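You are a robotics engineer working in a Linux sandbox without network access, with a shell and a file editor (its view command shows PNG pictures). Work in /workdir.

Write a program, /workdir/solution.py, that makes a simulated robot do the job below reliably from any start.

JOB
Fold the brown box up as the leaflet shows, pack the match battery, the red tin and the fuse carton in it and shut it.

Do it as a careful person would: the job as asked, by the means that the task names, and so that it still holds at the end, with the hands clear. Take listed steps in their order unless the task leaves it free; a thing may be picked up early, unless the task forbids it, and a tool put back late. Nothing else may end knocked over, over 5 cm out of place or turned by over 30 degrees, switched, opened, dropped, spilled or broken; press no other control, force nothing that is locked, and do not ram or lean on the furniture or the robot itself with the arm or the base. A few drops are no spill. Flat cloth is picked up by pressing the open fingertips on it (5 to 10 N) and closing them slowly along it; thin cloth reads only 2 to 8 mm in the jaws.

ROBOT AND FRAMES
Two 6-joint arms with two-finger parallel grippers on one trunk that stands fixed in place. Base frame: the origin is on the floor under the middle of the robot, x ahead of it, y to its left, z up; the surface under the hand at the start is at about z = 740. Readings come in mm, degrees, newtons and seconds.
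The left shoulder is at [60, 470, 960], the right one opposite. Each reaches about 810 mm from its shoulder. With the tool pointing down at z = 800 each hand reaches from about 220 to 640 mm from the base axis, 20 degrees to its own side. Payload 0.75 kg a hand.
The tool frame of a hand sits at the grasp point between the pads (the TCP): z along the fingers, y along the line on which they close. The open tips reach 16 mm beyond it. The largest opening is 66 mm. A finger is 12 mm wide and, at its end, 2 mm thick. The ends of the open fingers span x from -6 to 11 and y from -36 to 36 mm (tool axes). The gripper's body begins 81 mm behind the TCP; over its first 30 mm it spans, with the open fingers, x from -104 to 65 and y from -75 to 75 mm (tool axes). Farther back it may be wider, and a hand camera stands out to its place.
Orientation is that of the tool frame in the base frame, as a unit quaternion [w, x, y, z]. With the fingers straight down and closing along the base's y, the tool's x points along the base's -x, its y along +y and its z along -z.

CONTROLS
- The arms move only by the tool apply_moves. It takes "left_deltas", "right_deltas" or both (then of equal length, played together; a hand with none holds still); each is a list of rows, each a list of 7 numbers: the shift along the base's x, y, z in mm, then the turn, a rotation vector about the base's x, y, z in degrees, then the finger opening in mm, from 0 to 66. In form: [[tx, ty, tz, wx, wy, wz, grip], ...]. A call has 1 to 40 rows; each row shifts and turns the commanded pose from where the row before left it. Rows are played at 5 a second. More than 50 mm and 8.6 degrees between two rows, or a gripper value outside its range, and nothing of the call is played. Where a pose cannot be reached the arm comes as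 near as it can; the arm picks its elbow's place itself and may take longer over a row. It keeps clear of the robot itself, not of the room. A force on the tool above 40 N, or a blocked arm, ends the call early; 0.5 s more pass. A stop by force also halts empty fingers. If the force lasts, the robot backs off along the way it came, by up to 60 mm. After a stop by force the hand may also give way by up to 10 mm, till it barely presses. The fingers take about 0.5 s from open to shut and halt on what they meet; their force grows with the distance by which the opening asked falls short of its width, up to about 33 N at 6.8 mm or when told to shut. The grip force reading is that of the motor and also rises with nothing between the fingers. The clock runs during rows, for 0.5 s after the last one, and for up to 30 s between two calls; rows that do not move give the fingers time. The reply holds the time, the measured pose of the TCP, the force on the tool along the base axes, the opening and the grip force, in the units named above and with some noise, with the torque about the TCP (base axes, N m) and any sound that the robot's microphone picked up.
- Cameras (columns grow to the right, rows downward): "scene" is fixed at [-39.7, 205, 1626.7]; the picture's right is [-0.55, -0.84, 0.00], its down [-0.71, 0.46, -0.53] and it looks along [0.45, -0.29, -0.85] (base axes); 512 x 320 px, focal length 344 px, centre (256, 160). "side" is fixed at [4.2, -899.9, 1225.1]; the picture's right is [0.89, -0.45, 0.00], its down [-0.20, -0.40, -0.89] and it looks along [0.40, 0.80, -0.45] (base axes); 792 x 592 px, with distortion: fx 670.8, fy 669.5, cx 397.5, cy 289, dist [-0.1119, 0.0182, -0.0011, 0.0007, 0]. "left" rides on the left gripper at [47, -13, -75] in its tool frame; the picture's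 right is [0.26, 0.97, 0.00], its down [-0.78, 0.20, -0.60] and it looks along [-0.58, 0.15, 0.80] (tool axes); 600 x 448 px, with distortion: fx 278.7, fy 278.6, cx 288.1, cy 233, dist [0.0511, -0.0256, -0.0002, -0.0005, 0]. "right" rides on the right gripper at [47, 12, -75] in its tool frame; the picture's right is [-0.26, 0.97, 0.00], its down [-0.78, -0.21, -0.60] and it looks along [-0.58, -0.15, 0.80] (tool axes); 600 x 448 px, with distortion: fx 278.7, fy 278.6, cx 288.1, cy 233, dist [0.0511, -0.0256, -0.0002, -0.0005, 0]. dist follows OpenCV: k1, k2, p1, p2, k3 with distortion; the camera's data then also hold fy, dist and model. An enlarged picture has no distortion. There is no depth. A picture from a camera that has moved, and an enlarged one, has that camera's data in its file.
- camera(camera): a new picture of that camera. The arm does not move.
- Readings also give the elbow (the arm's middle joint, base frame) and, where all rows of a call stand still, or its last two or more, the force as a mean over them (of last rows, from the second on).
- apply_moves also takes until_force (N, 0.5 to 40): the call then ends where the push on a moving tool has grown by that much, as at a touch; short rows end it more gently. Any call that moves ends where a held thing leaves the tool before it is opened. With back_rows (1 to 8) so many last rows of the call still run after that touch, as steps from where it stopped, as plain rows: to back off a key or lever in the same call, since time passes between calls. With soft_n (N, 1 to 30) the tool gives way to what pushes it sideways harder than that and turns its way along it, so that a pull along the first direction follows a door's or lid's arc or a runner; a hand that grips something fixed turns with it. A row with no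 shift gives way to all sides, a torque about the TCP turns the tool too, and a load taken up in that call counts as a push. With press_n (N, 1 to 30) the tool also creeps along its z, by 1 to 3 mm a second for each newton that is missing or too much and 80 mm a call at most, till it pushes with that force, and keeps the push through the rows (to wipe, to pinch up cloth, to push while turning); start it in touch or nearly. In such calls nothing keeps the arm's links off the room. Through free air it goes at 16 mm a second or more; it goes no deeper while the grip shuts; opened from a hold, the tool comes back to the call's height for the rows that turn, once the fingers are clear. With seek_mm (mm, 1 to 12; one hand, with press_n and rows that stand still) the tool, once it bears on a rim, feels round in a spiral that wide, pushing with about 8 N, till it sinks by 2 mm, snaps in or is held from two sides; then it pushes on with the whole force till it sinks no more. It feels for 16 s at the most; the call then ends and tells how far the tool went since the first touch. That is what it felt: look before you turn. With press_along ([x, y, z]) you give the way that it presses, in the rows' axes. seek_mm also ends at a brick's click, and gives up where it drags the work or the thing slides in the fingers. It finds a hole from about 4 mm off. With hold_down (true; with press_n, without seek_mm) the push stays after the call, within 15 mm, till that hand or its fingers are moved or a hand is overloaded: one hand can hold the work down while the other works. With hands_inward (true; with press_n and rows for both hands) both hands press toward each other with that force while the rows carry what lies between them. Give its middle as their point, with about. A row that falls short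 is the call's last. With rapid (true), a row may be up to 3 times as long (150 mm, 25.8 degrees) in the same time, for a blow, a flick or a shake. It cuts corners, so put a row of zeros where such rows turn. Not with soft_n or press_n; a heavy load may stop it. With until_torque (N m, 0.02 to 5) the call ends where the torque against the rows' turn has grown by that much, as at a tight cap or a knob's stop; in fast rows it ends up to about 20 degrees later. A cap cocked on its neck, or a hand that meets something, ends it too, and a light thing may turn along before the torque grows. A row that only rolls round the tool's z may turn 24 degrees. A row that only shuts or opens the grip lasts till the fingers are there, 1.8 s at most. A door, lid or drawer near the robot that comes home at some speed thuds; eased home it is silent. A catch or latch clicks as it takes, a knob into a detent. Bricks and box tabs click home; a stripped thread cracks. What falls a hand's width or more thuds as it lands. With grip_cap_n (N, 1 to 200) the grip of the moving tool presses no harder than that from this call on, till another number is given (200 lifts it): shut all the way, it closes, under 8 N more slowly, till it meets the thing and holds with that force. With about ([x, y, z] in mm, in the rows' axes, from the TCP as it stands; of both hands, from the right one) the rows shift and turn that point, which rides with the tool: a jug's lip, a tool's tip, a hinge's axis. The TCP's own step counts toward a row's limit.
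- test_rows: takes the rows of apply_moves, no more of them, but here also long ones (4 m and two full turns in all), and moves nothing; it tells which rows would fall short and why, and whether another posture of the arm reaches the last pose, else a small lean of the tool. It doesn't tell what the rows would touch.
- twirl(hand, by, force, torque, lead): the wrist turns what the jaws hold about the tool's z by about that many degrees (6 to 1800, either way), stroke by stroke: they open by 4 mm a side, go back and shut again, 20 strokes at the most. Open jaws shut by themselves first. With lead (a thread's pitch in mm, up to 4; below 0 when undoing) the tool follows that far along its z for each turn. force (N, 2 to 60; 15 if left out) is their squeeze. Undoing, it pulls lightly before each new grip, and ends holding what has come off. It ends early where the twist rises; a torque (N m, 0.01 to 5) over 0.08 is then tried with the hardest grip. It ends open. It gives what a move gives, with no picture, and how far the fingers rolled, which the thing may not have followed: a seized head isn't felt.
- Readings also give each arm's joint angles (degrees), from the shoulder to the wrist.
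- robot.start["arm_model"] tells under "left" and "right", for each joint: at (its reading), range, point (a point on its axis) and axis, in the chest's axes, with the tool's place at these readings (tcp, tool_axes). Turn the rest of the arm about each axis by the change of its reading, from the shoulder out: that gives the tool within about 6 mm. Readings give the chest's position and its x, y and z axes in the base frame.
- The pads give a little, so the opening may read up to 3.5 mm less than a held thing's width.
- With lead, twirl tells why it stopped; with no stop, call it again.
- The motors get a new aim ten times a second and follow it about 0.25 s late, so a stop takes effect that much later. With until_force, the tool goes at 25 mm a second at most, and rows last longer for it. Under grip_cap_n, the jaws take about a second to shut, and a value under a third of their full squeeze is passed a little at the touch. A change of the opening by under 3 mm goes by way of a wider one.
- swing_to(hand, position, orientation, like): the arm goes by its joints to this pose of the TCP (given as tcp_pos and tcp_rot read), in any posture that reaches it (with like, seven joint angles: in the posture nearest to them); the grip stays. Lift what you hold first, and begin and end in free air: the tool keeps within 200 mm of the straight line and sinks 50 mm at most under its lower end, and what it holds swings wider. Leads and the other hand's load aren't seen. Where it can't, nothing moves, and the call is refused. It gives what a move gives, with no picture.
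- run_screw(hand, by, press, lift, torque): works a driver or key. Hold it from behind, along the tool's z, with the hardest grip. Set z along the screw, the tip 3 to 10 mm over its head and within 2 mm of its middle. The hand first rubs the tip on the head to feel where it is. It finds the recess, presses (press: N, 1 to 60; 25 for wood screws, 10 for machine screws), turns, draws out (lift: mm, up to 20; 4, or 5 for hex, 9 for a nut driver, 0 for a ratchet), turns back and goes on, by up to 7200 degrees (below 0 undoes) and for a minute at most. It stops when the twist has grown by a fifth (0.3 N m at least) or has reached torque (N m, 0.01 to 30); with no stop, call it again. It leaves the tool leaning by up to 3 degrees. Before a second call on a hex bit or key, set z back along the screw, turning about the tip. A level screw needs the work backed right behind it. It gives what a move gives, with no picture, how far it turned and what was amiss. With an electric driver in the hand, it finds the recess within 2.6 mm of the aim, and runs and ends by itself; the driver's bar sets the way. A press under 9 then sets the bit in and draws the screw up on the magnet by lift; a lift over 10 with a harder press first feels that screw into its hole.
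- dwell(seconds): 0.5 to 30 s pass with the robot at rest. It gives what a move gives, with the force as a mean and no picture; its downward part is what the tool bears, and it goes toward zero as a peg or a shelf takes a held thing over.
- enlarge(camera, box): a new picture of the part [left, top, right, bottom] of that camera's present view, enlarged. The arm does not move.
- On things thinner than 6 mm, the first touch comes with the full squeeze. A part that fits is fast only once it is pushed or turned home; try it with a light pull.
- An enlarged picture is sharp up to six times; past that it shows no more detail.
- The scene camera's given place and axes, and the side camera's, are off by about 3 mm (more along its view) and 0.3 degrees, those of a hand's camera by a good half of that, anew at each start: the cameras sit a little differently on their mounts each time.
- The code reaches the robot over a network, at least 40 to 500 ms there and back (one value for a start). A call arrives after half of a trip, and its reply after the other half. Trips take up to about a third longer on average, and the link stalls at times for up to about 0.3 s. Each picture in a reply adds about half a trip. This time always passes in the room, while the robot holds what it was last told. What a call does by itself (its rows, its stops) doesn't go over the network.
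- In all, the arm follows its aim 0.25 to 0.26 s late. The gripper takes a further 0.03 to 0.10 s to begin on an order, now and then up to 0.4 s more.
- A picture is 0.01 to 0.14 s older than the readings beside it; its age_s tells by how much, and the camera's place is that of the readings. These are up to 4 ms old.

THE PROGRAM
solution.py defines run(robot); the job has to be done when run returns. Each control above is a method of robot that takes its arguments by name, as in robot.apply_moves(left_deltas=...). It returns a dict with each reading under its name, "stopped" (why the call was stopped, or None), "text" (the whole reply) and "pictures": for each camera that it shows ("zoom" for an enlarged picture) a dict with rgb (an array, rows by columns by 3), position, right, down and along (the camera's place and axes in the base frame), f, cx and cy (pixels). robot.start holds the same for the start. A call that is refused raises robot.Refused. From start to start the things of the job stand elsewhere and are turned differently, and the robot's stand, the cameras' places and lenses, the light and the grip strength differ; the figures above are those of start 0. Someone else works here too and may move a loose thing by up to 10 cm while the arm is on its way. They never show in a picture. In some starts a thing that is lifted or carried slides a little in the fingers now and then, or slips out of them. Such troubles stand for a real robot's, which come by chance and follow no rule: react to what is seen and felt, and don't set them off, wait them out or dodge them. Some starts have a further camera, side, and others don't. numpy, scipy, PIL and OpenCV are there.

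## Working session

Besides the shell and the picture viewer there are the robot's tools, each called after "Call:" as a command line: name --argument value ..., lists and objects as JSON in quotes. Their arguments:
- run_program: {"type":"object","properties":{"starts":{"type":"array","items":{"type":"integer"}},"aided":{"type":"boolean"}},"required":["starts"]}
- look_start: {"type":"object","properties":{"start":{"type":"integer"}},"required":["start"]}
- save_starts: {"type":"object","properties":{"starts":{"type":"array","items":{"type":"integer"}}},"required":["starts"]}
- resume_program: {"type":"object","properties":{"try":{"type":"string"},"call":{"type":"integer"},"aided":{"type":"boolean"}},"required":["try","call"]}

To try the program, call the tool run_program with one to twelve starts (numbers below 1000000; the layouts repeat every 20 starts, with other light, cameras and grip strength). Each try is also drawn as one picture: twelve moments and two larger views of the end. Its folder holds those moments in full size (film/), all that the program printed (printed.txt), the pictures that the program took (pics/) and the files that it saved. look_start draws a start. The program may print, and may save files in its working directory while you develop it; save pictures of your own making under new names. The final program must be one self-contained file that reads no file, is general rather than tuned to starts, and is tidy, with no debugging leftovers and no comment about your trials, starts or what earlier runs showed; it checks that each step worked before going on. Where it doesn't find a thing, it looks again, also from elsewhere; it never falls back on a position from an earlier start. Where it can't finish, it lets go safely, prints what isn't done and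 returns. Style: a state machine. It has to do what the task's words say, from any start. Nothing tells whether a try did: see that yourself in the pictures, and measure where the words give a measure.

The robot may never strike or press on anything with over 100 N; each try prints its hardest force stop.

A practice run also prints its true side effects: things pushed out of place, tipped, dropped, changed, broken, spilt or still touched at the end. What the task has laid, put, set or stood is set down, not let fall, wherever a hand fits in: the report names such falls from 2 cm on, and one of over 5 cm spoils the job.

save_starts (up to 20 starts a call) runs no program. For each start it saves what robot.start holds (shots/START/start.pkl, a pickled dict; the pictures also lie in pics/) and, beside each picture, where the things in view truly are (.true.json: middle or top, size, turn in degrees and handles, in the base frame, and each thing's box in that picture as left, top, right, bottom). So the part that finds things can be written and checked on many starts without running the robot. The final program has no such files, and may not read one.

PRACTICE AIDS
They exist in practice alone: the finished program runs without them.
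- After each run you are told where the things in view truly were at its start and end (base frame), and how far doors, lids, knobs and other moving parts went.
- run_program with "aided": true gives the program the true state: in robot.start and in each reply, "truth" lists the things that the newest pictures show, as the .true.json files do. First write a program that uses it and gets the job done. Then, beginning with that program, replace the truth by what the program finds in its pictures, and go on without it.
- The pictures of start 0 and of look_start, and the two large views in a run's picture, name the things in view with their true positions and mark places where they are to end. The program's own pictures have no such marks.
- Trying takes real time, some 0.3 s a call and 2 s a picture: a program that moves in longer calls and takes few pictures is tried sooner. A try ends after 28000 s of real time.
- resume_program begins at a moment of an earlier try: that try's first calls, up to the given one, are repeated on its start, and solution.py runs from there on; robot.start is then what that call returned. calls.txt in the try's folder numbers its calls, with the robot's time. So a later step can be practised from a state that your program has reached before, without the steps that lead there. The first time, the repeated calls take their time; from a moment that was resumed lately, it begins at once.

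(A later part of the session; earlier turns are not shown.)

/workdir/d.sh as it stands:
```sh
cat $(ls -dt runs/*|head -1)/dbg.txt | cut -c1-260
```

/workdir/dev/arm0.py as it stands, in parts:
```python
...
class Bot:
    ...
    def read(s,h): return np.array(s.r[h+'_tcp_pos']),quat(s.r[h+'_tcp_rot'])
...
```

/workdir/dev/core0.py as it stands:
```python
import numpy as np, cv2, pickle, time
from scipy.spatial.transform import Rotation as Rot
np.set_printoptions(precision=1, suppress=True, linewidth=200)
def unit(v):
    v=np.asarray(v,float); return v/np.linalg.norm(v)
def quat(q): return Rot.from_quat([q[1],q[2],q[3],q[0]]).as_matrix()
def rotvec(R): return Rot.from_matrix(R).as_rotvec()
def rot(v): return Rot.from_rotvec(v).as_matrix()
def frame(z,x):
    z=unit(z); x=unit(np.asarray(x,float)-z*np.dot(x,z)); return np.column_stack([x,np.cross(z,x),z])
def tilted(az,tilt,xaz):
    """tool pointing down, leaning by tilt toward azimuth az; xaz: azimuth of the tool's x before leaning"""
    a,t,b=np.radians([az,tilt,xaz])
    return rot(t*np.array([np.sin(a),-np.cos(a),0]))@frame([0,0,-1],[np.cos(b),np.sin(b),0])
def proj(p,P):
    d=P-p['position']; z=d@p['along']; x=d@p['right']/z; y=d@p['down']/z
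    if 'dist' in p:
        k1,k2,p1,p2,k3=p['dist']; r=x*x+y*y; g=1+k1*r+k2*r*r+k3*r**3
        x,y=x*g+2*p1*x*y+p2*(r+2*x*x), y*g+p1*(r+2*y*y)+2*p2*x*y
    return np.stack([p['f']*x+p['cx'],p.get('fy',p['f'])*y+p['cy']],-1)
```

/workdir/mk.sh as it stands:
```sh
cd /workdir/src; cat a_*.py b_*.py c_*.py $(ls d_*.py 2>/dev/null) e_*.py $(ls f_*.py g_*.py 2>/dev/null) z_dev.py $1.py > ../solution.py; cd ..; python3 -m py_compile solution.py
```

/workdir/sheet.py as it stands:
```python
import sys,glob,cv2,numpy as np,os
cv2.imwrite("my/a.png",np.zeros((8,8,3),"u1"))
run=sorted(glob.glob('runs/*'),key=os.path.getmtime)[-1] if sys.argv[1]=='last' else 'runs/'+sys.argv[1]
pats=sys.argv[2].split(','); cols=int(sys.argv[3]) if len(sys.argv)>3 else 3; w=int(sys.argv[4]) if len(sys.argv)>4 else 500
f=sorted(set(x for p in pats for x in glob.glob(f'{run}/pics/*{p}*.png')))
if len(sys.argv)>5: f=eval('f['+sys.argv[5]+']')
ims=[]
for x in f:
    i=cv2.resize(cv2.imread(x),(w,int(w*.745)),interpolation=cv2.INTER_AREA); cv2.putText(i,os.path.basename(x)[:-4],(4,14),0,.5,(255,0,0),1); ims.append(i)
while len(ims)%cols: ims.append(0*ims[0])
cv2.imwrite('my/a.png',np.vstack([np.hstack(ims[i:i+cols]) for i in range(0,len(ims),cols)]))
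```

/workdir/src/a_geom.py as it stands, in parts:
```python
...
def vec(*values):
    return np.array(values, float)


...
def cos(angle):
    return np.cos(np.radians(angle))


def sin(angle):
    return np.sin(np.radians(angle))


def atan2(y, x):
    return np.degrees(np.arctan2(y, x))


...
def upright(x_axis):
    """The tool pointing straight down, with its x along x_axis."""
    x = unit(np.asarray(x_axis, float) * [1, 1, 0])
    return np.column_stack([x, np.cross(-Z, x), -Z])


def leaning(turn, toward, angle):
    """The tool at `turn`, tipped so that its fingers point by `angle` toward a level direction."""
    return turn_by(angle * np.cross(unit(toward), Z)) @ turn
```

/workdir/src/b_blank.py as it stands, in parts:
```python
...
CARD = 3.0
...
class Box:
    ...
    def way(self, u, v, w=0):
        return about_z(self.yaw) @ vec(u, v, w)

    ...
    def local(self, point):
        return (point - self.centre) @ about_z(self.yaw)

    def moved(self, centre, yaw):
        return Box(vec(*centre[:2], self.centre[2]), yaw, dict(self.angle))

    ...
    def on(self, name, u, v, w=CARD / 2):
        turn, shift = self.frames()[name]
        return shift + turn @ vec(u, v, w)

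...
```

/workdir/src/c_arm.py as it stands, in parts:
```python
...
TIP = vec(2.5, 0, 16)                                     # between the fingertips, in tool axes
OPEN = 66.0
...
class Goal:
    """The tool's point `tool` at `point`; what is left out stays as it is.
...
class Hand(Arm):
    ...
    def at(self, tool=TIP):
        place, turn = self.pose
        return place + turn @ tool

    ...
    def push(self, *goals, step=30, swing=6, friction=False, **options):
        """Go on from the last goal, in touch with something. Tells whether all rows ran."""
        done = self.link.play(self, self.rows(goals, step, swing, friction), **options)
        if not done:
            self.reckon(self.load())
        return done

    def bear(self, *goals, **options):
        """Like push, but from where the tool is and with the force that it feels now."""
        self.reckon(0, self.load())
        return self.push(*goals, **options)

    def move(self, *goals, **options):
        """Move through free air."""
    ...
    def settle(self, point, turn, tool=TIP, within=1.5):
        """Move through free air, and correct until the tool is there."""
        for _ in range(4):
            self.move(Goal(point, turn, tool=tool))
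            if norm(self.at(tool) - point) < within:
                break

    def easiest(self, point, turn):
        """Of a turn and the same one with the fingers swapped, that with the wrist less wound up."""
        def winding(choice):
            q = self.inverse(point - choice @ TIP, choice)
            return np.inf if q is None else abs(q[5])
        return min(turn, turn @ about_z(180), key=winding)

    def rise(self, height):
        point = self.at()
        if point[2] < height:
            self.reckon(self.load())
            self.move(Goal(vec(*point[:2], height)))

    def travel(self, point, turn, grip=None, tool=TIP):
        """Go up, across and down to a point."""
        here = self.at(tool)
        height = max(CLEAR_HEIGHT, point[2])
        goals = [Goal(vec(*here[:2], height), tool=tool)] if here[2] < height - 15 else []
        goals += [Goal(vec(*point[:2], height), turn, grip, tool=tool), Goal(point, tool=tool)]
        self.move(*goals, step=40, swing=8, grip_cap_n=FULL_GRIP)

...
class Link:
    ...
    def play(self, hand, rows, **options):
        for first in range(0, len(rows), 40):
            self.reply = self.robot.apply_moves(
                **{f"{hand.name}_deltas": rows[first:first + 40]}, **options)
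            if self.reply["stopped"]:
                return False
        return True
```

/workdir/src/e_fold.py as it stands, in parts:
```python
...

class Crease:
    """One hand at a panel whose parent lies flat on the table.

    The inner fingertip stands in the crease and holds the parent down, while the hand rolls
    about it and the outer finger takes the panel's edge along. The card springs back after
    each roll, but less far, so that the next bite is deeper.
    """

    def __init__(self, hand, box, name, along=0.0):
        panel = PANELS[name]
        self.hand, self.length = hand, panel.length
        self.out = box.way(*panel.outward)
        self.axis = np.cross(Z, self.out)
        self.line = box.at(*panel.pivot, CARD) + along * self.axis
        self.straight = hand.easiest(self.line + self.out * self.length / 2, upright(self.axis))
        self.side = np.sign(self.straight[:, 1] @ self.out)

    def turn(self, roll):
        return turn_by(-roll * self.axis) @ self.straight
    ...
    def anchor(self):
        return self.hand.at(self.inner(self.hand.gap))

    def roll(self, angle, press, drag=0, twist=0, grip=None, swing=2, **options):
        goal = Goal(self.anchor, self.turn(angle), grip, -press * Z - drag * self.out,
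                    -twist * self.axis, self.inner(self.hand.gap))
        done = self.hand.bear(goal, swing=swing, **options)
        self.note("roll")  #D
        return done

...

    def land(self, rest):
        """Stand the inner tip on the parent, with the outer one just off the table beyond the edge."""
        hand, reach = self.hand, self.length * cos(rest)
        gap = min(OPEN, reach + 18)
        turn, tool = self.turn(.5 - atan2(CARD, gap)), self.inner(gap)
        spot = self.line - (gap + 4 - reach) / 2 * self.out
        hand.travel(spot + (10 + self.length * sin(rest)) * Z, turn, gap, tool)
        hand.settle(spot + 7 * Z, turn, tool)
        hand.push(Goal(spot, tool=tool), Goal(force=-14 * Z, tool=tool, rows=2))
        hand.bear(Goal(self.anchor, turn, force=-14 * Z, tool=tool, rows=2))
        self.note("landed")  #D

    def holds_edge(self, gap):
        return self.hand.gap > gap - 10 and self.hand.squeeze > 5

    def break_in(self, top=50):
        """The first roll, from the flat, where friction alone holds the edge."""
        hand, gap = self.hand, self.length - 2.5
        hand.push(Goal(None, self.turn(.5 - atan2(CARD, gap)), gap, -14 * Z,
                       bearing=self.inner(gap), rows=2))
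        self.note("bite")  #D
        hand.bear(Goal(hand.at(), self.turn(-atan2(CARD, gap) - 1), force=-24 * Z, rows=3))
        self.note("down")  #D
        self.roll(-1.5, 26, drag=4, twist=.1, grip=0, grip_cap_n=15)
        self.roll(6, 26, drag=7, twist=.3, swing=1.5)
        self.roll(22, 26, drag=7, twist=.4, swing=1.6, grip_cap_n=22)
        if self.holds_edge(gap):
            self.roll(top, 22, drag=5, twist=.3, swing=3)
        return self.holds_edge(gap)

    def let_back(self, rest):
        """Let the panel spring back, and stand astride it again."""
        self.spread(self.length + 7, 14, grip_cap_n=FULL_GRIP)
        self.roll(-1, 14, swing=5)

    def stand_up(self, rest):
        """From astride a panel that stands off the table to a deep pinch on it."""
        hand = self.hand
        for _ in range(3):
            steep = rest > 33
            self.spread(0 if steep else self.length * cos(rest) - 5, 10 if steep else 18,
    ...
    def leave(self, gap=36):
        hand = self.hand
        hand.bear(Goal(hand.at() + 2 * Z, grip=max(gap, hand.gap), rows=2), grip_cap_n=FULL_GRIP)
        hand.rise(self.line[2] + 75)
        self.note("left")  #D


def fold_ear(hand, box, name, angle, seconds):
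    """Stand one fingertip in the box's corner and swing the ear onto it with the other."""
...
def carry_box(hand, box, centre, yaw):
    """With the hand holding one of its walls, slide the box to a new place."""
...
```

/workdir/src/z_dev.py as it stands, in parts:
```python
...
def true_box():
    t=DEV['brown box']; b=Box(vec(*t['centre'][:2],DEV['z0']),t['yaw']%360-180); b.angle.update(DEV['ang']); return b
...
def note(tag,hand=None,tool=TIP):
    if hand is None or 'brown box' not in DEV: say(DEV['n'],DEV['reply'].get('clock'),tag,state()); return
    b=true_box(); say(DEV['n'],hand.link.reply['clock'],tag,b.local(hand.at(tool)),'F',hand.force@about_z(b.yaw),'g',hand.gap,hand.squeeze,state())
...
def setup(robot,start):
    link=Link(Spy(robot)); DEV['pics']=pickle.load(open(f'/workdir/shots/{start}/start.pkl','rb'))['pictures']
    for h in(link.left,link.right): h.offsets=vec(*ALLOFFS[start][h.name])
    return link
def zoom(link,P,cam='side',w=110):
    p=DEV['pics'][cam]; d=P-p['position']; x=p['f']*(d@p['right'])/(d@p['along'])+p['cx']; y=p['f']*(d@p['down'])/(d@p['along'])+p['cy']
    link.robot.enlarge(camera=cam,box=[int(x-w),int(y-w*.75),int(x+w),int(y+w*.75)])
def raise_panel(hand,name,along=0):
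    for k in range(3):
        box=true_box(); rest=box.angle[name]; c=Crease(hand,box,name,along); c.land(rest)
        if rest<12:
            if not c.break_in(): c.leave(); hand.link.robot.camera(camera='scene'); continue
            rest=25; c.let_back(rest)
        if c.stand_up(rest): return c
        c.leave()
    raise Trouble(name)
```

View /workdir/start0/pics/000_side.png

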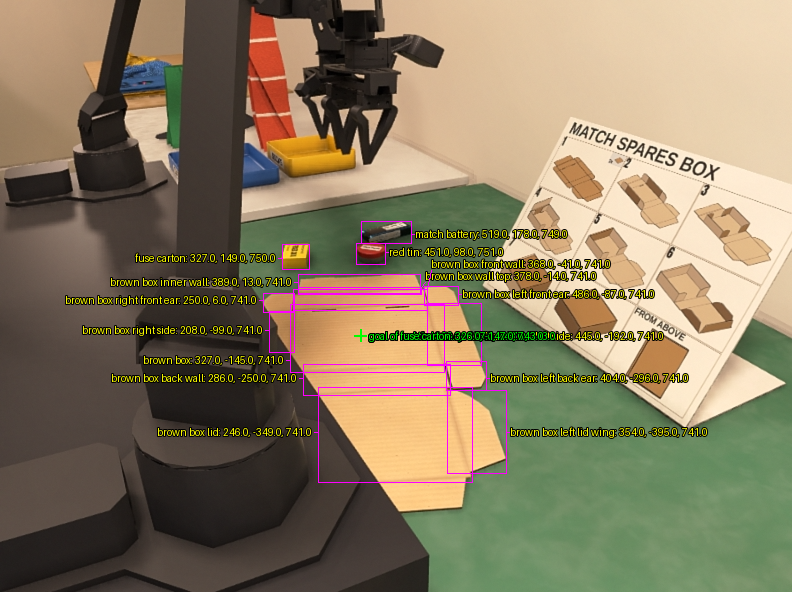

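```bash
cd /workdir; python3 my/lay.py | cut -c1-200; tail -12 runs/034_start15/dbg.txt | cut -c1-200; tail -8 runs/034_start15/calls.txt | cut -c1-150
```

```text
0 True brown b(327,-145,159) match b(519,178,97) red tin(451,98,135) fuse ca(327,149,-114) []
1 True brown b(462,-164,178) match b(319,148,-50) red tin(488,269,-146) fuse ca(520,76,-30) []
2 True brown b(322,-166,169) match b(558,130,-164) red tin(435,80,169) fuse ca(427,231,-15) []
3 True brown b(385,-55,163) match b(336,195,171) red tin(445,331,-166) fuse ca(617,95,-134) []
4 True brown b(363,-121,158) match b(261,126,-57) red tin(470,124,22) fuse ca(563,92,99) []
5 True brown b(286,-191,-164) match b(261,189,19) red tin(385,86,-81) fuse ca(470,131,71) []
6 True brown b(337,-123,159) match b(333,186,7) red tin(429,151,-1) fuse ca(506,171,-179) []
7 True brown b(311,-202,-174) match b(366,228,105) red tin(369,91,26) fuse ca(461,89,-163) []
8 True brown b(348,-199,160) match b(484,245,120) red tin(374,103,156) fuse ca(557,69,-101) ['leaflet']
9 True brown b(422,-148,149) match b(602,150,8) red tin(600,40,56) fuse ca(468,115,-58) []
10 True brown b(350,-61,-161) match b(272,212,-79) red tin(384,270,26) fuse ca(525,226,-41) []
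11 True brown b(363,-181,-177) match b(284,152,46) red tin(423,96,8) fuse ca(409,205,145) []
12 True brown b(329,-128,164) match b(487,190,143) red tin(362,131,22) fuse ca(583,68,-135) []
13 True brown b(311,-270,-180) match b(381,145,28) red tin(346,19,-180) fuse ca(515,-48,100) ['leaflet']
14 True brown b(288,-121,166) match b(254,297,-5) red tin(275,155,15) fuse ca(390,178,43) ['leaflet']
15 True brown b(316,-6,174) match b(346,224,-81) red tin(516,372,127) fuse ca(517,255,170) []
16 True brown b(486,-243,-180) match b(323,105,88) red tin(508,18,37) fuse ca(536,133,169) []
17 True brown b(431,-230,159) match b(319,161,-108) red tin(365,40,-36) fuse ca(468,88,-73) []
18 True brown b(356,-1,179) match b(269,285,-75) red tin(438,291,45) fuse ca(584,311,-160) []
19 True brown b(361,-204,159) match b(320,86,-1) red tin(470,134,169) fuse ca(525,46,128) []
48 85.4 roll in [0.6 1.7 0.9] out [59.1  0.6] phi -0 F [ 3.  1. 18.] g 56.5 0.1 near side 18.7  388 -138 0
49 86.4 spread in [0.6 2.  1.1] out [47.8  0.6] phi -1 F [ 3.  3. 16.] g 45.2 15.7 near side 18.4  385 -137 0
50 90.5 roll in [-0.4  2.3  0.6] out [30.6 35. ] phi 48 F [ 3. -2. 19.] g 44.3 16.0 near side 67.3  385 -137 0
51 92.1 spread in [-1.4  3.8  0.2] out [36.2 43.2] phi 49 F [-6. -4. 15.] g 55.2 0.1 near side 32.2  385 -137 0
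52 94.7 roll in [-1.4  3.6  0.5] out [57.   0.5] phi -0 F [ 2.  2. 16.] g 56.4 0.0 near side 32.2  385 -137 0
53 96.9 spread in [-1.2  2.1  2.3] out [6.8 2.2] phi -1 F [2. 2. 7.] g 6.0 3.4 near side 79.8  385 -139 -2
54 97.9 pinch in [-1.8  2.5  1.8] out [2.  1.8] phi -1 F [2. 4. 7.] g 1.8 32.6 near side 87.4  383 -139 -2
56 100.9 deep in [-2.   1.6  6. ] out [1.8 6. ] phi -1 F [ 0.  0. -4.] g 1.8 33.2 near side 86.2  384 -139 -2 tilt 1
58 109.5 over in [-2.3  2.5  3.5] out [0.6 6.5] phi 46 F [6. 3. 7.] g 2.2 33.3 near side 128.4  386 -134 -2 tilt 1
59 112.0 back in [-1.7  2.1  4.7] out [2.3 4.7] phi -0 F [-3. -6. -5.] g 2.0 33.4 near side 88.6  383 -135 -2 tilt 1
60 113.0 carried [-102.6   -2.4   12.2] F [ 4.5  6.4 -4. ] g 2.0 33.0 ns:87 fs:75 | 364 -136 0 tilt 2
62 115.2 left in [-21.9  -3.3  77.9] out [16.  76.5] phi -2 F [ 1.  0. -5.] g 36.0 0.0 near side 74.6  364 -136 0
56 100.9 s apply_moves
57 103.9 s apply_moves
58 109.5 s dwell
59 112.0 s apply_moves
60 113.0 s apply_moves
61 114.0 s apply_moves
62 115.2 s apply_moves
63 115.4 s enlarge
```

View /workdir/my/scenes_a.png

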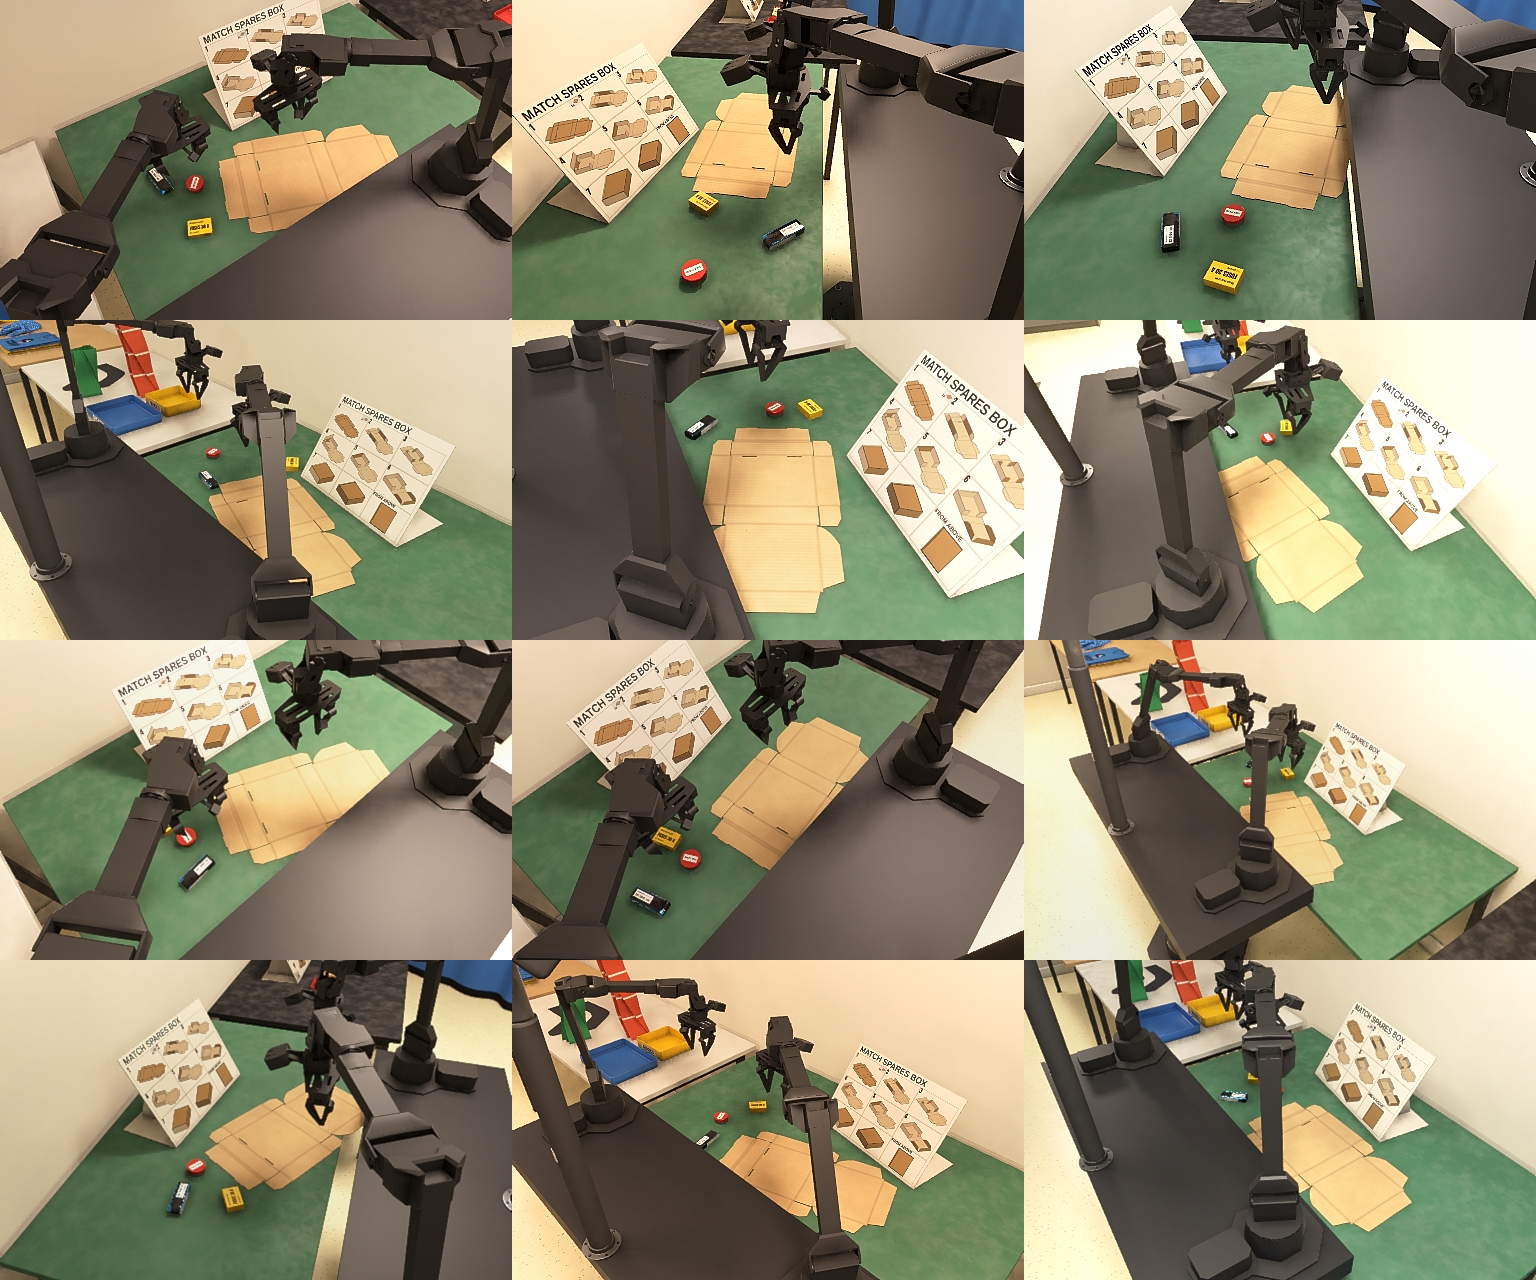

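```bash
cd /workdir; python3 - <<'E'
import re
p='src/c_arm.py'; s=open(p).read()
s=s.replace('''            if self.reply["stopped"]:
                return False
''','''            if self.reply["stopped"] or "out of reach" in self.reply["text"]:
                return False
''')
open(p,'w').write(s)
E
cat > src/t3.py <<'E'
def run(robot):
    link=setup(robot,15); L,R=link.left,link.right
    link.robot.camera(camera='scene')
    c=Crease(R,true_box(),'near side'); carry_box(R,true_box(),(400,-155),0); note('carried',R); c.leave()
    for n in('near back ear','near front ear','far front ear','far back ear'):
        link.robot.camera(camera='scene'); fold_ear(R,true_box(),n,142,4)
    zoom(link,true_box().at(0,0,30),w=140)
E
sh mk.sh t3
```

```text
(no output)
```

Call:
resume_program --try "034_start15" --call 59 --aided true

```text
start 15: the program ran to its end; ended at 213 s after 56 calls; force stops 0; side effects: none; picture: runs/036_start15/film.png
truly, at the start (base frame, mm): brown box middle [316.0, -6.0, 741.0], turned 174.0 degrees; match battery middle [346.0, 224.0, 749.0], turned -81.0 degrees; brown box inside top [316.0, -8.0, 743.0], turned 174.0 degrees; red tin middle [516.0, 372.0, 751.0], turned 127.0 degrees; fuse carton middle [517.0, 255.0, 750.0], turned 170.0 degrees; brown box right side middle [189.0, 7.0, 741.0], turned to 0.0 degrees (shut 90.0, open 0.0); brown box front wall middle [327.0, 106.0, 741.0], turned to -0.0 degrees (shut 90.0, open 0.0); brown box back wall middle [304.0, -118.0, 741.0], turned to -0.0 degrees (shut 90.0, open 0.0); brown box wall top middle [330.0, 134.0, 741.0], turned to -0.0 degrees (shut 90.0, open 0.0); brown box right front ear middle [201.0, 119.0, 741.0], turned to -0.0 degrees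 (shut 90.0, open 0.0); brown box right back ear middle [178.0, -104.0, 741.0], turned to 0.0 degrees (shut 90.0, open 0.0); brown box left side middle [442.0, -19.0, 741.0], turned to 0.0 degrees (shut 90.0, open 0.0); brown box inner wall middle [333.0, 163.0, 741.0], turned to -0.0 degrees (shut 90.0, open 0.0); brown box left front ear middle [453.0, 93.0, 741.0], turned to -0.0 degrees (shut 90.0, open 0.0); brown box left back ear middle [431.0, -130.0, 741.0], turned to 0.0 degrees (shut 90.0, open 0.0); brown box lid middle [294.0, -224.0, 741.0], turned to 0.0 degrees (shut 90.0, open 0.0)
truly, at the end (base frame, mm): brown box middle [387.0, -173.0, 741.0], turned 169.0 degrees; match battery middle [346.0, 224.0, 749.0], turned -81.0 degrees; brown box inside top [386.0, -175.0, 743.0], turned 169.0 degrees; red tin middle [516.0, 372.0, 751.0], turned 127.0 degrees; fuse carton middle [517.0, 255.0, 750.0], turned 170.0 degrees; brown box left back ear middle [458.0, -277.0, 777.0], turned to 78.4 degrees (shut 90.0, open 0.0); brown box left side middle [499.0, -194.0, 764.0], turned to 61.0 degrees (shut 90.0, open 0.0); brown box back wall middle [366.0, -283.0, 742.0], turned to 0.0 degrees (shut 90.0, open 0.0); brown box left lid wing middle [460.0, -413.0, 742.0], turned to 0.7 degrees (shut 90.0, open 0.0); brown box left front ear middle [490.0, -102.0, 778.0], turned to 78.3 degrees (shut 90.0, open 0.0); brown box right back ear middle [288.0, -246.0, 775.0], turned to 77.1 degrees (shut 90.0, open 0.0); brown box lid middle [346.0, -389.0, 742.0], turned to -0.0 degrees (shut 90.0, open 0.0); brown box right side middle [278.0, -153.0, 766.0], turned to 70.5 degrees (shut 90.0, open 0.0); brown box front wall middle [407.0, -63.0, 742.0], turned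 to 0.5 degrees (shut 90.0, open 0.0); brown box right front ear middle [321.0, -66.0, 775.0], turned to 70.2 degrees (shut 90.0, open 0.0); brown box wall top middle [413.0, -34.0, 742.0], turned to -0.1 degrees (shut 90.0, open 0.0)
truly, parts that move: brown box right side turns from 90 (shut) to 0 (open) degrees: 0 at the start, 0 to 128.4 on the way, 70.5 at the end; brown box front wall turns from 90 (shut) to 0 (open) degrees: -0 at the start, -0 to 1.5 on the way, 0.5 at the end; brown box back wall turns from 90 (shut) to 0 (open) degrees: -0 at the start, -1.5 to 1 on the way, 0 at the end; brown box wall top turns from 90 (shut) to 0 (open) degrees: -0 at the start, -0.1 to -0 on the way, -0.1 at the end; brown box right front ear turns from 90 (shut) to 0 (open) degrees: -0 at the start, -1.3 to 128.2 on the way, 70.2 at the end; brown box right back ear turns from 90 (shut) to 0 (open) degrees: 0 at the start, 0 to 135 on the way, 77.1 at the end; brown box left side turns from 90 (shut) to 0 (open) degrees: 0 at the start, 0 to 131 on the way, 61 at the end; brown box inner wall turns from 90 (shut) to 0 (open) degrees: -0 at the start, -0 to -0 on the way, -0 at the end
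```

```bash
cd /workdir; sh d.sh; python3 sheet.py last zoom 1 700
```

```text
2 113.2 carried [-103.8   -2.1   12.2] F [ 4.2  6.1 -3.7] g 3.1 4.9 ns:85 fs:75 | 406 -151 0 tilt 1
4 115.5 left in [-20.6  -3.6  79.7] out [17.2 78.2] phi -2 F [-0.  0. -5.] g 35.8 0.0 near side 74.5  406 -151 0
9 122.8 ear landed [-88.9 -59.7   3.4] F [ 0.2  2.4 13.9] g 59.7 0.0 ns:75 nbe:2 fs:75 | 407 -151 0
10 129.4 sweep [-87.3 -62.2   3.3] F [ 0.3 -4.3 21.5] g 10.2 0.0 ns:72 nbe:124 fs:75 | 407 -155 1
12 135.2 ear held [-86.8 -62.8   3.5] F [ 0.9  1.5 19.5] g 3.8 10.5 ns:72 nbe:135 fs:75 | 403 -150 4
13 137.9 sweep [-87.7 -63.2   3.4] F [ 0.   2.4 16.5] g 41.8 0.0 ns:70 nbe:78 fs:75 | 401 -146 3
15 140.1 ear left [-82.9 -82.3  78.7] F [-0.2  0.4 -3.9] g 41.9 0.0 ns:70 nbe:78 fs:75 | 400 -147 4
21 145.9 ear landed [-98.   55.6   3.5] F [ 3.1  3.5 18.3] g 59.8 0.0 ns:60 nbe:78 fs:75 | 409 -157 -2
   >> stopped in row 30 (right hand): the held thing left the tool; the commanded pose is now the measured one
22 152.5 sweep [-87.1  59.1   4. ] F [-1.7 -2.6 -0.4] g 11.3 0.5 ns:69 nbe:78 nfe:126 front:1 fs:75 | 403 -157 -2
24 158.4 ear held [-82.2  65.1   3.6] F [ 1.7  5.2 16.6] g 1.9 33.4 ns:71 nbe:77 nfe:128 front:1 fs:75 | 390 -169 -8 tilt 1
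25 161.0 sweep [-82.1  66.6   3.4] F [ -6.3 -10.9  22. ] g 42.1 3.1 ns:70 nbe:77 nfe:71 fs:75 | 386 -174 -7
27 163.1 ear left [-81.2  89.1  75.1] F [ 0.1 -0.3 -2.7] g 40.8 0.1 ns:70 nbe:77 nfe:71 fs:75 | 386 -174 -7
34 169.7 ear landed [84.2 57.8  2.4] F [ 1.8  1.1 15.4] g 60.3 0.1 ns:70 nbe:77 nfe:71 fs:75 ffe:2 | 385 -174 -7
35 176.3 sweep [82.7 58.5  2.7] F [-2.4 -0.9 14.8] g 11.3 0.1 ns:70 nbe:77 nfe:71 fs:67 ffe:125 | 386 -171 -6
37 182.2 ear held [81.6 59.9  3.3] F [-3.5 -3.3 15.4] g 3.4 33.5 ns:70 nbe:77 nfe:71 front:2 back:-2 fs:66 ffe:137 | 389 -175 -4 tilt 1
38 184.8 sweep [82.8 57.7  2.7] F [-0.3 -2.7 17.9] g 42.0 0.1 ns:70 nbe:77 nfe:71 fs:66 ffe:80 | 390 -179 -4
40 186.8 ear left [75.7 76.6 68.5] F [-0.9  0.2 -4.9] g 41.8 0.0 ns:70 nbe:77 nfe:71 fs:66 ffe:79 | 388 -181 -4
49 195.3 ear landed [ 94.6 -58.7   2.5] F [ 1.6  1.6 12.8] g 59.7 0.0 ns:70 nbe:77 nfe:70 fs:61 fbe:-1 ffe:79 | 377 -179 -5
50 201.9 sweep [ 91.6 -61.7   2.6] F [-9.9 -9.5 21.1] g 10.1 0.0 ns:70 nbe:77 nfe:70 fs:60 fbe:131 ffe:79 | 380 -179 -8
52 207.8 ear held [ 90.3 -63.3   3.3] F [-1.6 -0.7 17.4] g 7.4 33.2 ns:70 nbe:77 nfe:70 back:1 fs:60 fbe:135 ffe:79 | 386 -174 -12 tilt 1
53 210.4 sweep [ 91.8 -61.7   2.6] F [ 7.3  7.4 11.3] g 41.8 1.4 ns:70 nbe:77 nfe:70 fs:61 fbe:78 ffe:78 | 387 -173 -11
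55 212.5 ear left [ 89.9 -81.5  76.1] F [ 0.1  0.  -4.8] g 41.6 0.0 ns:70 nbe:77 nfe:70 fs:61 fbe:78 ffe:78 | 387 -173 -11
```

View /workdir/my/a.png

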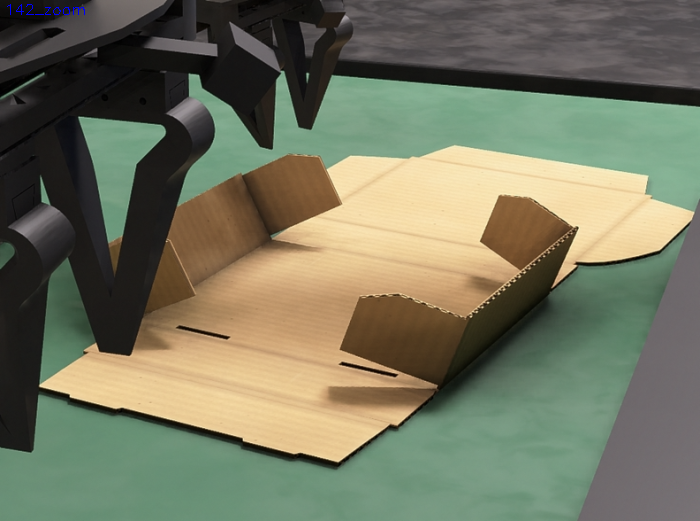

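```bash
cd /workdir; cat >> src/e_fold.py <<'E'


def pinch_wall(hand, box, name, along=0.0, height=10):
    """Take hold of a wall that stands, which also sets it upright."""
    crease = Crease(hand, box, name, along)
    lean = crease.length * cos(box.angle[name]) / 2 * crease.out
    hand.travel(crease.line + lean + 62 * Z, crease.turn(0), 50)
    hand.settle(crease.line + lean + 58 * Z, crease.turn(0), within=4)
    hand.move(Goal(crease.line + lean + height * Z), Goal(crease.line + height * Z, grip=20),
              Goal(grip=0, rows=2), step=20)
    crease.note("pinched")  #D
    return crease


def pin(hand, box, v, lean, force):
    """Press the base onto the table with both fingertips."""
    spot, ahead = box.at(0, v, CARD), box.way(0, 1)
    turn = leaning(upright(ahead), ahead, lean)
    hand.travel(spot + 70 * Z, turn, 24)
    hand.settle(spot + 9 * Z, turn, within=3)
    hand.push(Goal(spot + 2 * Z), Goal(force=-force * Z, rows=2))
    note("pinned", hand)  #D


def roll_front(hand, box):
    """Push the front wall up by its inner wall, roll that over the ears and pinch it home."""
    out = box.way(0, 1)
    straight = hand.easiest(box.at(0, 86, 20), upright(box.way(1, 0)))
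    side = np.sign(straight[:, 1] @ out)

    def pushing(front, top, inner, lean, gap=None, back=0, depth=35):
        bent = box.moved(box.centre, box.yaw)
        bent.angle.update(front=front, top=top, inner=inner)
        point = bent.on("inner", 0, 144.4 + depth, 0) + back * out
        gap = 90 - box.local(point)[1] if gap is None else gap
        return Goal(point, leaning(straight, -out, lean), gap, tool=TIP - side * (gap / 2 + 1) * Y)

    first = pushing(0, 0, box.angle["inner"] + box.angle["top"], 42, 0, back=22, depth=28)
    hand.travel(first.point, first.turn, 0, first.tool)
    hand.settle(first.point, first.turn, first.tool, within=3)
    note("behind", hand, first.tool)  #D
    for goals in ([pushing(0, 0, 50, 42, 0), pushing(20, 5, 52, 42, 0), pushing(45, 10, 55, 42, 0)],
                  [pushing(70, 15, 60, 35, 0), pushing(92, 20, 65, 25, 0)],
                  [pushing(92, 35, 68, 10, 30), pushing(92, 45, 72, 0, 56)],
                  [pushing(92, 60, 78, 0), pushing(92, 75, 84, 0)],
                  [pushing(90, 90, 90, 0), Goal(grip=0, rows=3)]):
        hand.move(*goals, step=10, swing=4)
        note("roll", hand, TIP - side * (hand.gap / 2 + 1) * Y)  #D
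        zoom(hand.link, box.at(0, 70, 40))  #D
E
python3 - <<'E'
p='/workdir/src/z_dev.py'; s=open(p).read()
s=s.replace("""def raise_panel(hand,name,along=0):""","""def raise_panel(hand,name,along=0,top=50):""").replace("c.break_in()","c.break_in(top)")
open(p,'w').write(s)
E
cat > src/t4.py <<'E'
def run(robot):
    link=setup(robot,15); L,R=link.left,link.right
    look=lambda: link.robot.camera(camera='scene')
    look(); c=pinch_wall(R,true_box(),'far side'); c.leave()
    look(); c=pinch_wall(R,true_box(),'near side'); carry_box(R,true_box(),(375,-60),0); c.leave()
    R.travel(vec(330,-300,900),upright(Y))
    look(); link.robot.camera(camera='side'); c=raise_panel(L,'inner',0,45); c.leave()
    zoom(link,true_box().at(0,70,40))
    look(); pin(R,true_box(),-35,30,18)
    roll_front(L,true_box())
    L.bear(Goal(L.at()+2*Z,grip=36,rows=2)); L.rise(850); R.rise(850); look(); note('end')
    zoom(link,true_box().at(0,70,40))
E
sh mk.sh t4; tail -2 runs/036_start15/calls.txt
```

```text
114 212.5 s apply_moves
115 212.6 s enlarge
```

Call:
resume_program --try "036_start15" --call 114 --aided true

```text
start 15: the program crashed; ended at 275 s after 44 calls; force stops 1, the hardest at 46 N; side effects: spares box inner is still touched; picture: runs/037_start15/film.png
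truly, at the start (base frame, mm): brown box middle [316.0, -6.0, 741.0], turned 174.0 degrees; match battery middle [346.0, 224.0, 749.0], turned -81.0 degrees; brown box inside top [316.0, -8.0, 743.0], turned 174.0 degrees; red tin middle [516.0, 372.0, 751.0], turned 127.0 degrees; fuse carton middle [517.0, 255.0, 750.0], turned 170.0 degrees; brown box right side middle [189.0, 7.0, 741.0], turned to 0.0 degrees (shut 90.0, open 0.0); brown box front wall middle [327.0, 106.0, 741.0], turned to -0.0 degrees (shut 90.0, open 0.0); brown box back wall middle [304.0, -118.0, 741.0], turned to -0.0 degrees (shut 90.0, open 0.0); brown box wall top middle [330.0, 134.0, 741.0], turned to -0.0 degrees (shut 90.0, open 0.0); brown box right front ear middle [201.0, 119.0, 741.0], turned to -0.0 degrees (shut 90.0, open 0.0); brown box right back ear middle [178.0, -104.0, 741.0], turned to 0.0 degrees (shut 90.0, open 0.0); brown box left side middle [442.0, -19.0, 741.0], turned to 0.0 degrees (shut 90.0, open 0.0); brown box inner wall middle [333.0, 163.0, 741.0], turned to -0.0 degrees (shut 90.0, open 0.0); brown box left front ear middle [453.0, 93.0, 741.0], turned to -0.0 degrees (shut 90.0, open 0.0); brown box left back ear middle [431.0, -130.0, 741.0], turned to 0.0 degrees (shut 90.0, open 0.0); brown box lid middle [294.0, -224.0, 741.0], turned to 0.0 degrees (shut 90.0, open 0.0)
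truly, at the end (base frame, mm): brown box middle [376.0, -68.0, 741.0], turned 179.0 degrees; match battery middle [346.0, 224.0, 749.0], turned -81.0 degrees; brown box inside top [376.0, -70.0, 743.0], turned 179.0 degrees; red tin middle [516.0, 372.0, 751.0], turned 127.0 degrees; fuse carton middle [517.0, 255.0, 750.0], turned 170.0 degrees; brown box inner wall middle [378.0, 99.0, 752.0], turned to 23.0 degrees (shut 90.0, open 0.0); brown box wall top middle [378.0, 73.0, 741.0], turned to 1.7 degrees (shut 90.0, open 0.0); brown box front wall middle [377.0, 44.0, 741.0], turned to -0.2 degrees (shut 90.0, open 0.0); brown box left front ear middle [457.0, 20.0, 773.0], turned to 77.9 degrees (shut 90.0, open 0.0); brown box right front ear middle [295.0, 27.0, 773.0], turned to 69.9 degrees (shut 90.0, open 0.0); brown box lid middle [372.0, -287.0, 742.0], turned to -0.0 degrees (shut 90.0, open 0.0); brown box left side middle [483.0, -70.0, 766.0], turned to 76.0 degrees (shut 90.0, open 0.0); brown box right lid wing middle [255.0, -289.0, 742.0], turned to 0.3 degrees (shut 90.0, open 0.0); brown box right side middle [267.0, -66.0, 766.0], turned to 74.6 degrees (shut 90.0, open 0.0); brown box lid flap middle [370.0, -390.0, 742.0], turned to 0.0 degrees (shut 90.0, open 0.0); brown box right back ear middle [293.0, -156.0, 773.0], turned to 76.8 degrees (shut 90.0, open 0.0)
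truly, parts that move: brown box right side turns from 90 (shut) to 0 (open) degrees: 0 at the start, 0 to 89.2 on the way, 74.6 at the end; brown box front wall turns from 90 (shut) to 0 (open) degrees: -0 at the start, -0.5 to 1.5 on the way, -0.2 at the end; brown box back wall turns from 90 (shut) to 0 (open) degrees: -0 at the start, -1.5 to 1 on the way, 0 at the end; brown box wall top turns from 90 (shut) to 0 (open) degrees: -0 at the start, -0.4 to 1.7 on the way, 1.7 at the end; brown box right front ear turns from 90 (shut) to 0 (open) degrees: -0 at the start, -1.3 to 128.2 on the way, 69.9 at the end; brown box right back ear turns from 90 (shut) to 0 (open) degrees: 0 at the start, 0 to 135 on the way, 76.8 at the end; brown box left side turns from 90 (shut) to 0 (open) degrees: 0 at the start, 0 to 89.8 on the way, 76 at the end; brown box inner wall turns from 90 (shut) to 0 (open) degrees: -0 at the start, -0.1 to 23 on the way, 23 at the end
Traceback (most recent call last):
  File "solution.py", line 781, in run
    look(); link.robot.camera(camera='side'); c=raise_panel(L,'inner',0,45); c.leave()
                                                ~~~~~~~~~~~^^^^^^^^^^^^^^^^
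  File "solution.py", line 770, in raise_panel
    if not c.break_in(top): c.leave(); hand.link.robot.camera(camera='scene'); continue
           ~~~~~~~~~~^^^^^
  File "solution.py", line 509, in break_in
    self.roll(top, 22, drag=5, twist=.3, swing=3)
    ~~~~~~~~~^^^^^^^^^^^^^^^^^^^^^^^^^^^^^^^^^^^^
  File "solution.py", line 469, in roll
    done = self.hand.bear(goal, swing=swing, **options)
  File "solution.py", line 374, in bear
    return self.push(*goals, **options)
           ~~~~~~~~~^^^^^^^^^^^^^^^^^^^
  File "solution.py", line 366, in push
    done = self.link.play(self, self.rows(goals, step, swing, friction), **options)
                                ~~~~~~~~~^^^^^^^^^^^^^^^^^^^^^^^^^^^^^^
  File "solution.py", line 344, in rows
    for part, q in list(self.steps(goal, step, swing)):
                   ~~~~^^^^^^^^^^^^^^^^^^^^^^^^^^^^^^^
  File "solution.py", line 325, in steps
    raise Trouble(f"the {self.name} hand cannot reach {np.round(point1)}")
<run_path>.Trouble: the left hand cannot reach [377.  80. 745.]
```

```bash
cd /workdir; sh d.sh; python3 sheet.py last zoom 4 400
```

```text
5 219.9 pinched in [-3.9 -3.1 12.2] out [ 0.  12.3] phi 0 F [7. 6. 0.] g 1.9 33.4 far side 89.8  390 -171 -11
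7 222.2 left in [-15.1   1.7  79.9] out [22.5 81.2] phi 2 F [ 1. -0. -4.] g 35.6 0.1 far side 76.4  390 -171 -11
11 227.7 pinched in [-1.6  4.8 11. ] out [ 2.2 11. ] phi -0 F [2. 5. 2.] g 1.8 33.0 near side 89.0  392 -171 -12
14 231.8 left in [-13.    7.5  68.9] out [24.1 69.7] phi 1 F [ 0.  0. -4.] g 35.7 0.1 near side 74.9  381 -70 -2
24 246.7 landed in [-7.9  0.8  2.6] out [60.2  0.3] phi -2 F [-4. -4. 14.] g 66.1 0.1 inner -0.0  381 -70 -2
25 248.2 bite in [-1.6 -1.2  2.6] out [50.4  0.3] phi -3 F [-3. -2. 17.] g 50.1 11.0 inner 0.2  381 -68 -1
26 249.9 down in [ 2.4 -1.6  4. ] out [51.2  0. ] phi -5 F [ 5.  4. 25.] g 46.9 0.8 inner 0.2  381 -68 -1
27 251.0 roll in [ 8.9 -1.5  2.7] out [50.5  1.7] phi -1 F [ 8.  6. 26.] g 39.6 12.5 inner 1.7  381 -68 -1
28 252.9 roll in [ 8.9 -0.8  2.6] out [22.8  3.9] phi 5 F [ 1. -3. 22.] g 12.0 0.5 inner 0.5  375 -63 -1
29 255.7 roll in [7.5 0.1 1.7] out [9.5 2.5] phi 22 F [ 7.  1. 24.] g 0.1 25.3 inner 0.7  372 -58 -1
   >> stopped in row 2 (left hand): the force on the tool passed its limit at 46 N (the readings are from after the stop); the commanded pose is now the measured one
31 257.9 left in [ 7.3  4.9 58.5] out [42.  73.5] phi 23 F [-1. -1. -4.] g 35.8 0.1 inner 0.2  376 -70 -1
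39 265.8 landed in [-9.3  2.   2.8] out [58.8  0.5] phi -2 F [-4. -4. 16.] g 66.1 0.1 inner 0.2  376 -70 -1
40 267.3 bite in [-2.5  1.4  2.7] out [50.2  0. ] phi -3 F [-2. -3. 18.] g 50.7 12.9 inner 0.3  375 -69 -1
41 269.0 down in [2.  0.6 3.3] out [51.5 -0. ] phi -4 F [ 1.  3. 24.] g 47.6 0.7 inner 0.2  375 -69 -1
42 270.2 roll in [4.9 1.7 2.5] out [50.  1.] phi -2 F [ 8.  2. 22.] g 43.2 16.3 inner 1.8  376 -68 -1
43 272.0 roll in [4.7 1.7 3. ] out [49.5  7.2] phi 5 F [ 8.  2. 25.] g 43.0 15.7 inner 8.6  376 -68 -1
44 274.8 roll in [3.8 2.1 3.5] out [45.9 20.1] phi 21 F [10. -0. 29.] g 43.3 19.7 inner 23.0  376 -68 -1Traceback (most recent call last):
  File "/workdir/sheet.py", line 11, in <module>
    cv2.imwrite('my/a.png',np.vstack([np.hstack(ims[i:i+cols]) for i in range(0,len(ims),cols)]))
                           ~~~~~~~~~^^^^^^^^^^^^^^^^^^^^^^^^^^^^^^^^^^^^^^^^^^^^^^^^^^^^^^^^^^^^
    return _nx.concatenate(arrs, 0, dtype=dtype, casting=casting)
           ~~~~~~~~~~~~~~~^^^^^^^^^^^^^^^^^^^^^^^^^^^^^^^^^^^^^^^
ValueError: need at least one array to concatenate
```

View /workdir/my/a.png

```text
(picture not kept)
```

```bash
cd /workdir; python3 - <<'E'
p='/workdir/src/e_fold.py'; s=open(p).read()
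a=s.index('    def land(self, rest):'); b=s.index('    def let_back')
s=s[:a]+'''    def land(self, rest):
        """Stand the inner tip on the parent, with the outer one over the table beyond the edge."""
        hand, reach = self.hand, self.length * cos(rest)
        gap = min(OPEN, reach + 22)
        flat, inner, outer = -atan2(CARD, gap), self.inner(gap), self.outer(gap)
        spot = self.line - (gap + 4 - reach) / 2 * self.out
        turn = self.turn(flat - 2.5 if rest < LYING else flat + 2.5)
        hand.travel(spot + (14 + self.length * sin(rest)) * Z, turn, gap, inner)
        hand.settle(spot + 9 * Z, turn, inner)
        if rest < LYING:
            hand.push(Goal(spot + 2 * Z, tool=inner), Goal(force=-14 * Z, tool=outer, rows=2))
            self.table = hand.at(outer)[2]
            self.note("table")  #D
        hand.push(Goal(spot, self.turn(flat + 2.5), tool=inner, rows=2),
                  Goal(force=-14 * Z, tool=inner, rows=2))
        hand.bear(Goal(self.anchor, self.turn(flat + 2.5), force=-14 * Z, tool=inner, rows=2))
        self.note("landed")  #D

    def holds_edge(self, gap):
        return self.hand.gap > gap - 10 and self.hand.squeeze > 5

    def break_in(self, top=50):
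        """The first roll, from the flat, where friction alone holds the edge."""
        hand, gap = self.hand, self.length - 2.5
        drop = self.anchor[2] - self.table - .3
        flat = -atan2(CARD - .3, gap) - atan2(drop - CARD + .3, hand.gap)
        hand.push(Goal(None, self.turn(-atan2(drop, hand.gap)), None, -14 * Z,
                       tool=self.inner(hand.gap)),
                  Goal(None, self.turn(flat), gap, -14 * Z, bearing=self.inner(gap), rows=2))
        self.note("bite")  #D
        self.roll(flat, 26, drag=3)
        self.roll(flat + 2, 26, drag=4, twist=.1, grip=0, grip_cap_n=15)
        self.roll(flat + 9.5, 26, drag=7, twist=.3, swing=1.5)
        if self.holds_edge(gap):
            self.roll(22, 26, drag=7, twist=.4, swing=1.6, grip_cap_n=22)
        if self.holds_edge(gap):
            self.roll(top, 22, drag=5, twist=.3, swing=3)
        return self.holds_edge(gap)

'''+s[b:]
s=s.replace('''class Crease:''','''LYING = 12.0      # below this angle only friction can lift a panel's edge


class Crease:''')
s=s.replace("        self.side = np.sign(self.straight[:, 1] @ self.out)\n","        self.side = np.sign(self.straight[:, 1] @ self.out)\n        self.table = box.centre[2]\n",1)
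open(p,'w').write(s)
E
cat > src/t4.py <<'E'
def run(robot):
    link=setup(robot,15); L,R=link.left,link.right
    look=lambda: link.robot.camera(camera='scene')
    look(); c=Crease(R,true_box(),'near side'); R.grip=0; carry_box(R,true_box(),(340,-35),8); c.leave()
    R.travel(vec(330,-300,900),upright(Y))
    look(); link.robot.camera(camera='side'); c=raise_panel(L,'inner',0,45); c.leave()
    zoom(link,true_box().at(0,70,40))
    look(); pin(R,true_box(),-35,30,18)
    roll_front(L,true_box())
    L.bear(Goal(L.at()+2*Z,grip=36,rows=2)); L.rise(850); R.rise(850); look(); note('end')
    zoom(link,true_box().at(0,70,40))
E
sh mk.sh t4; sed -n 123,127p runs/037_start15/calls.txt
```

```text
123 224.4 s apply_moves
124 225.3 s apply_moves
125 227.7 s apply_moves
126 229.6 s apply_moves
127 230.6 s apply_moves
```

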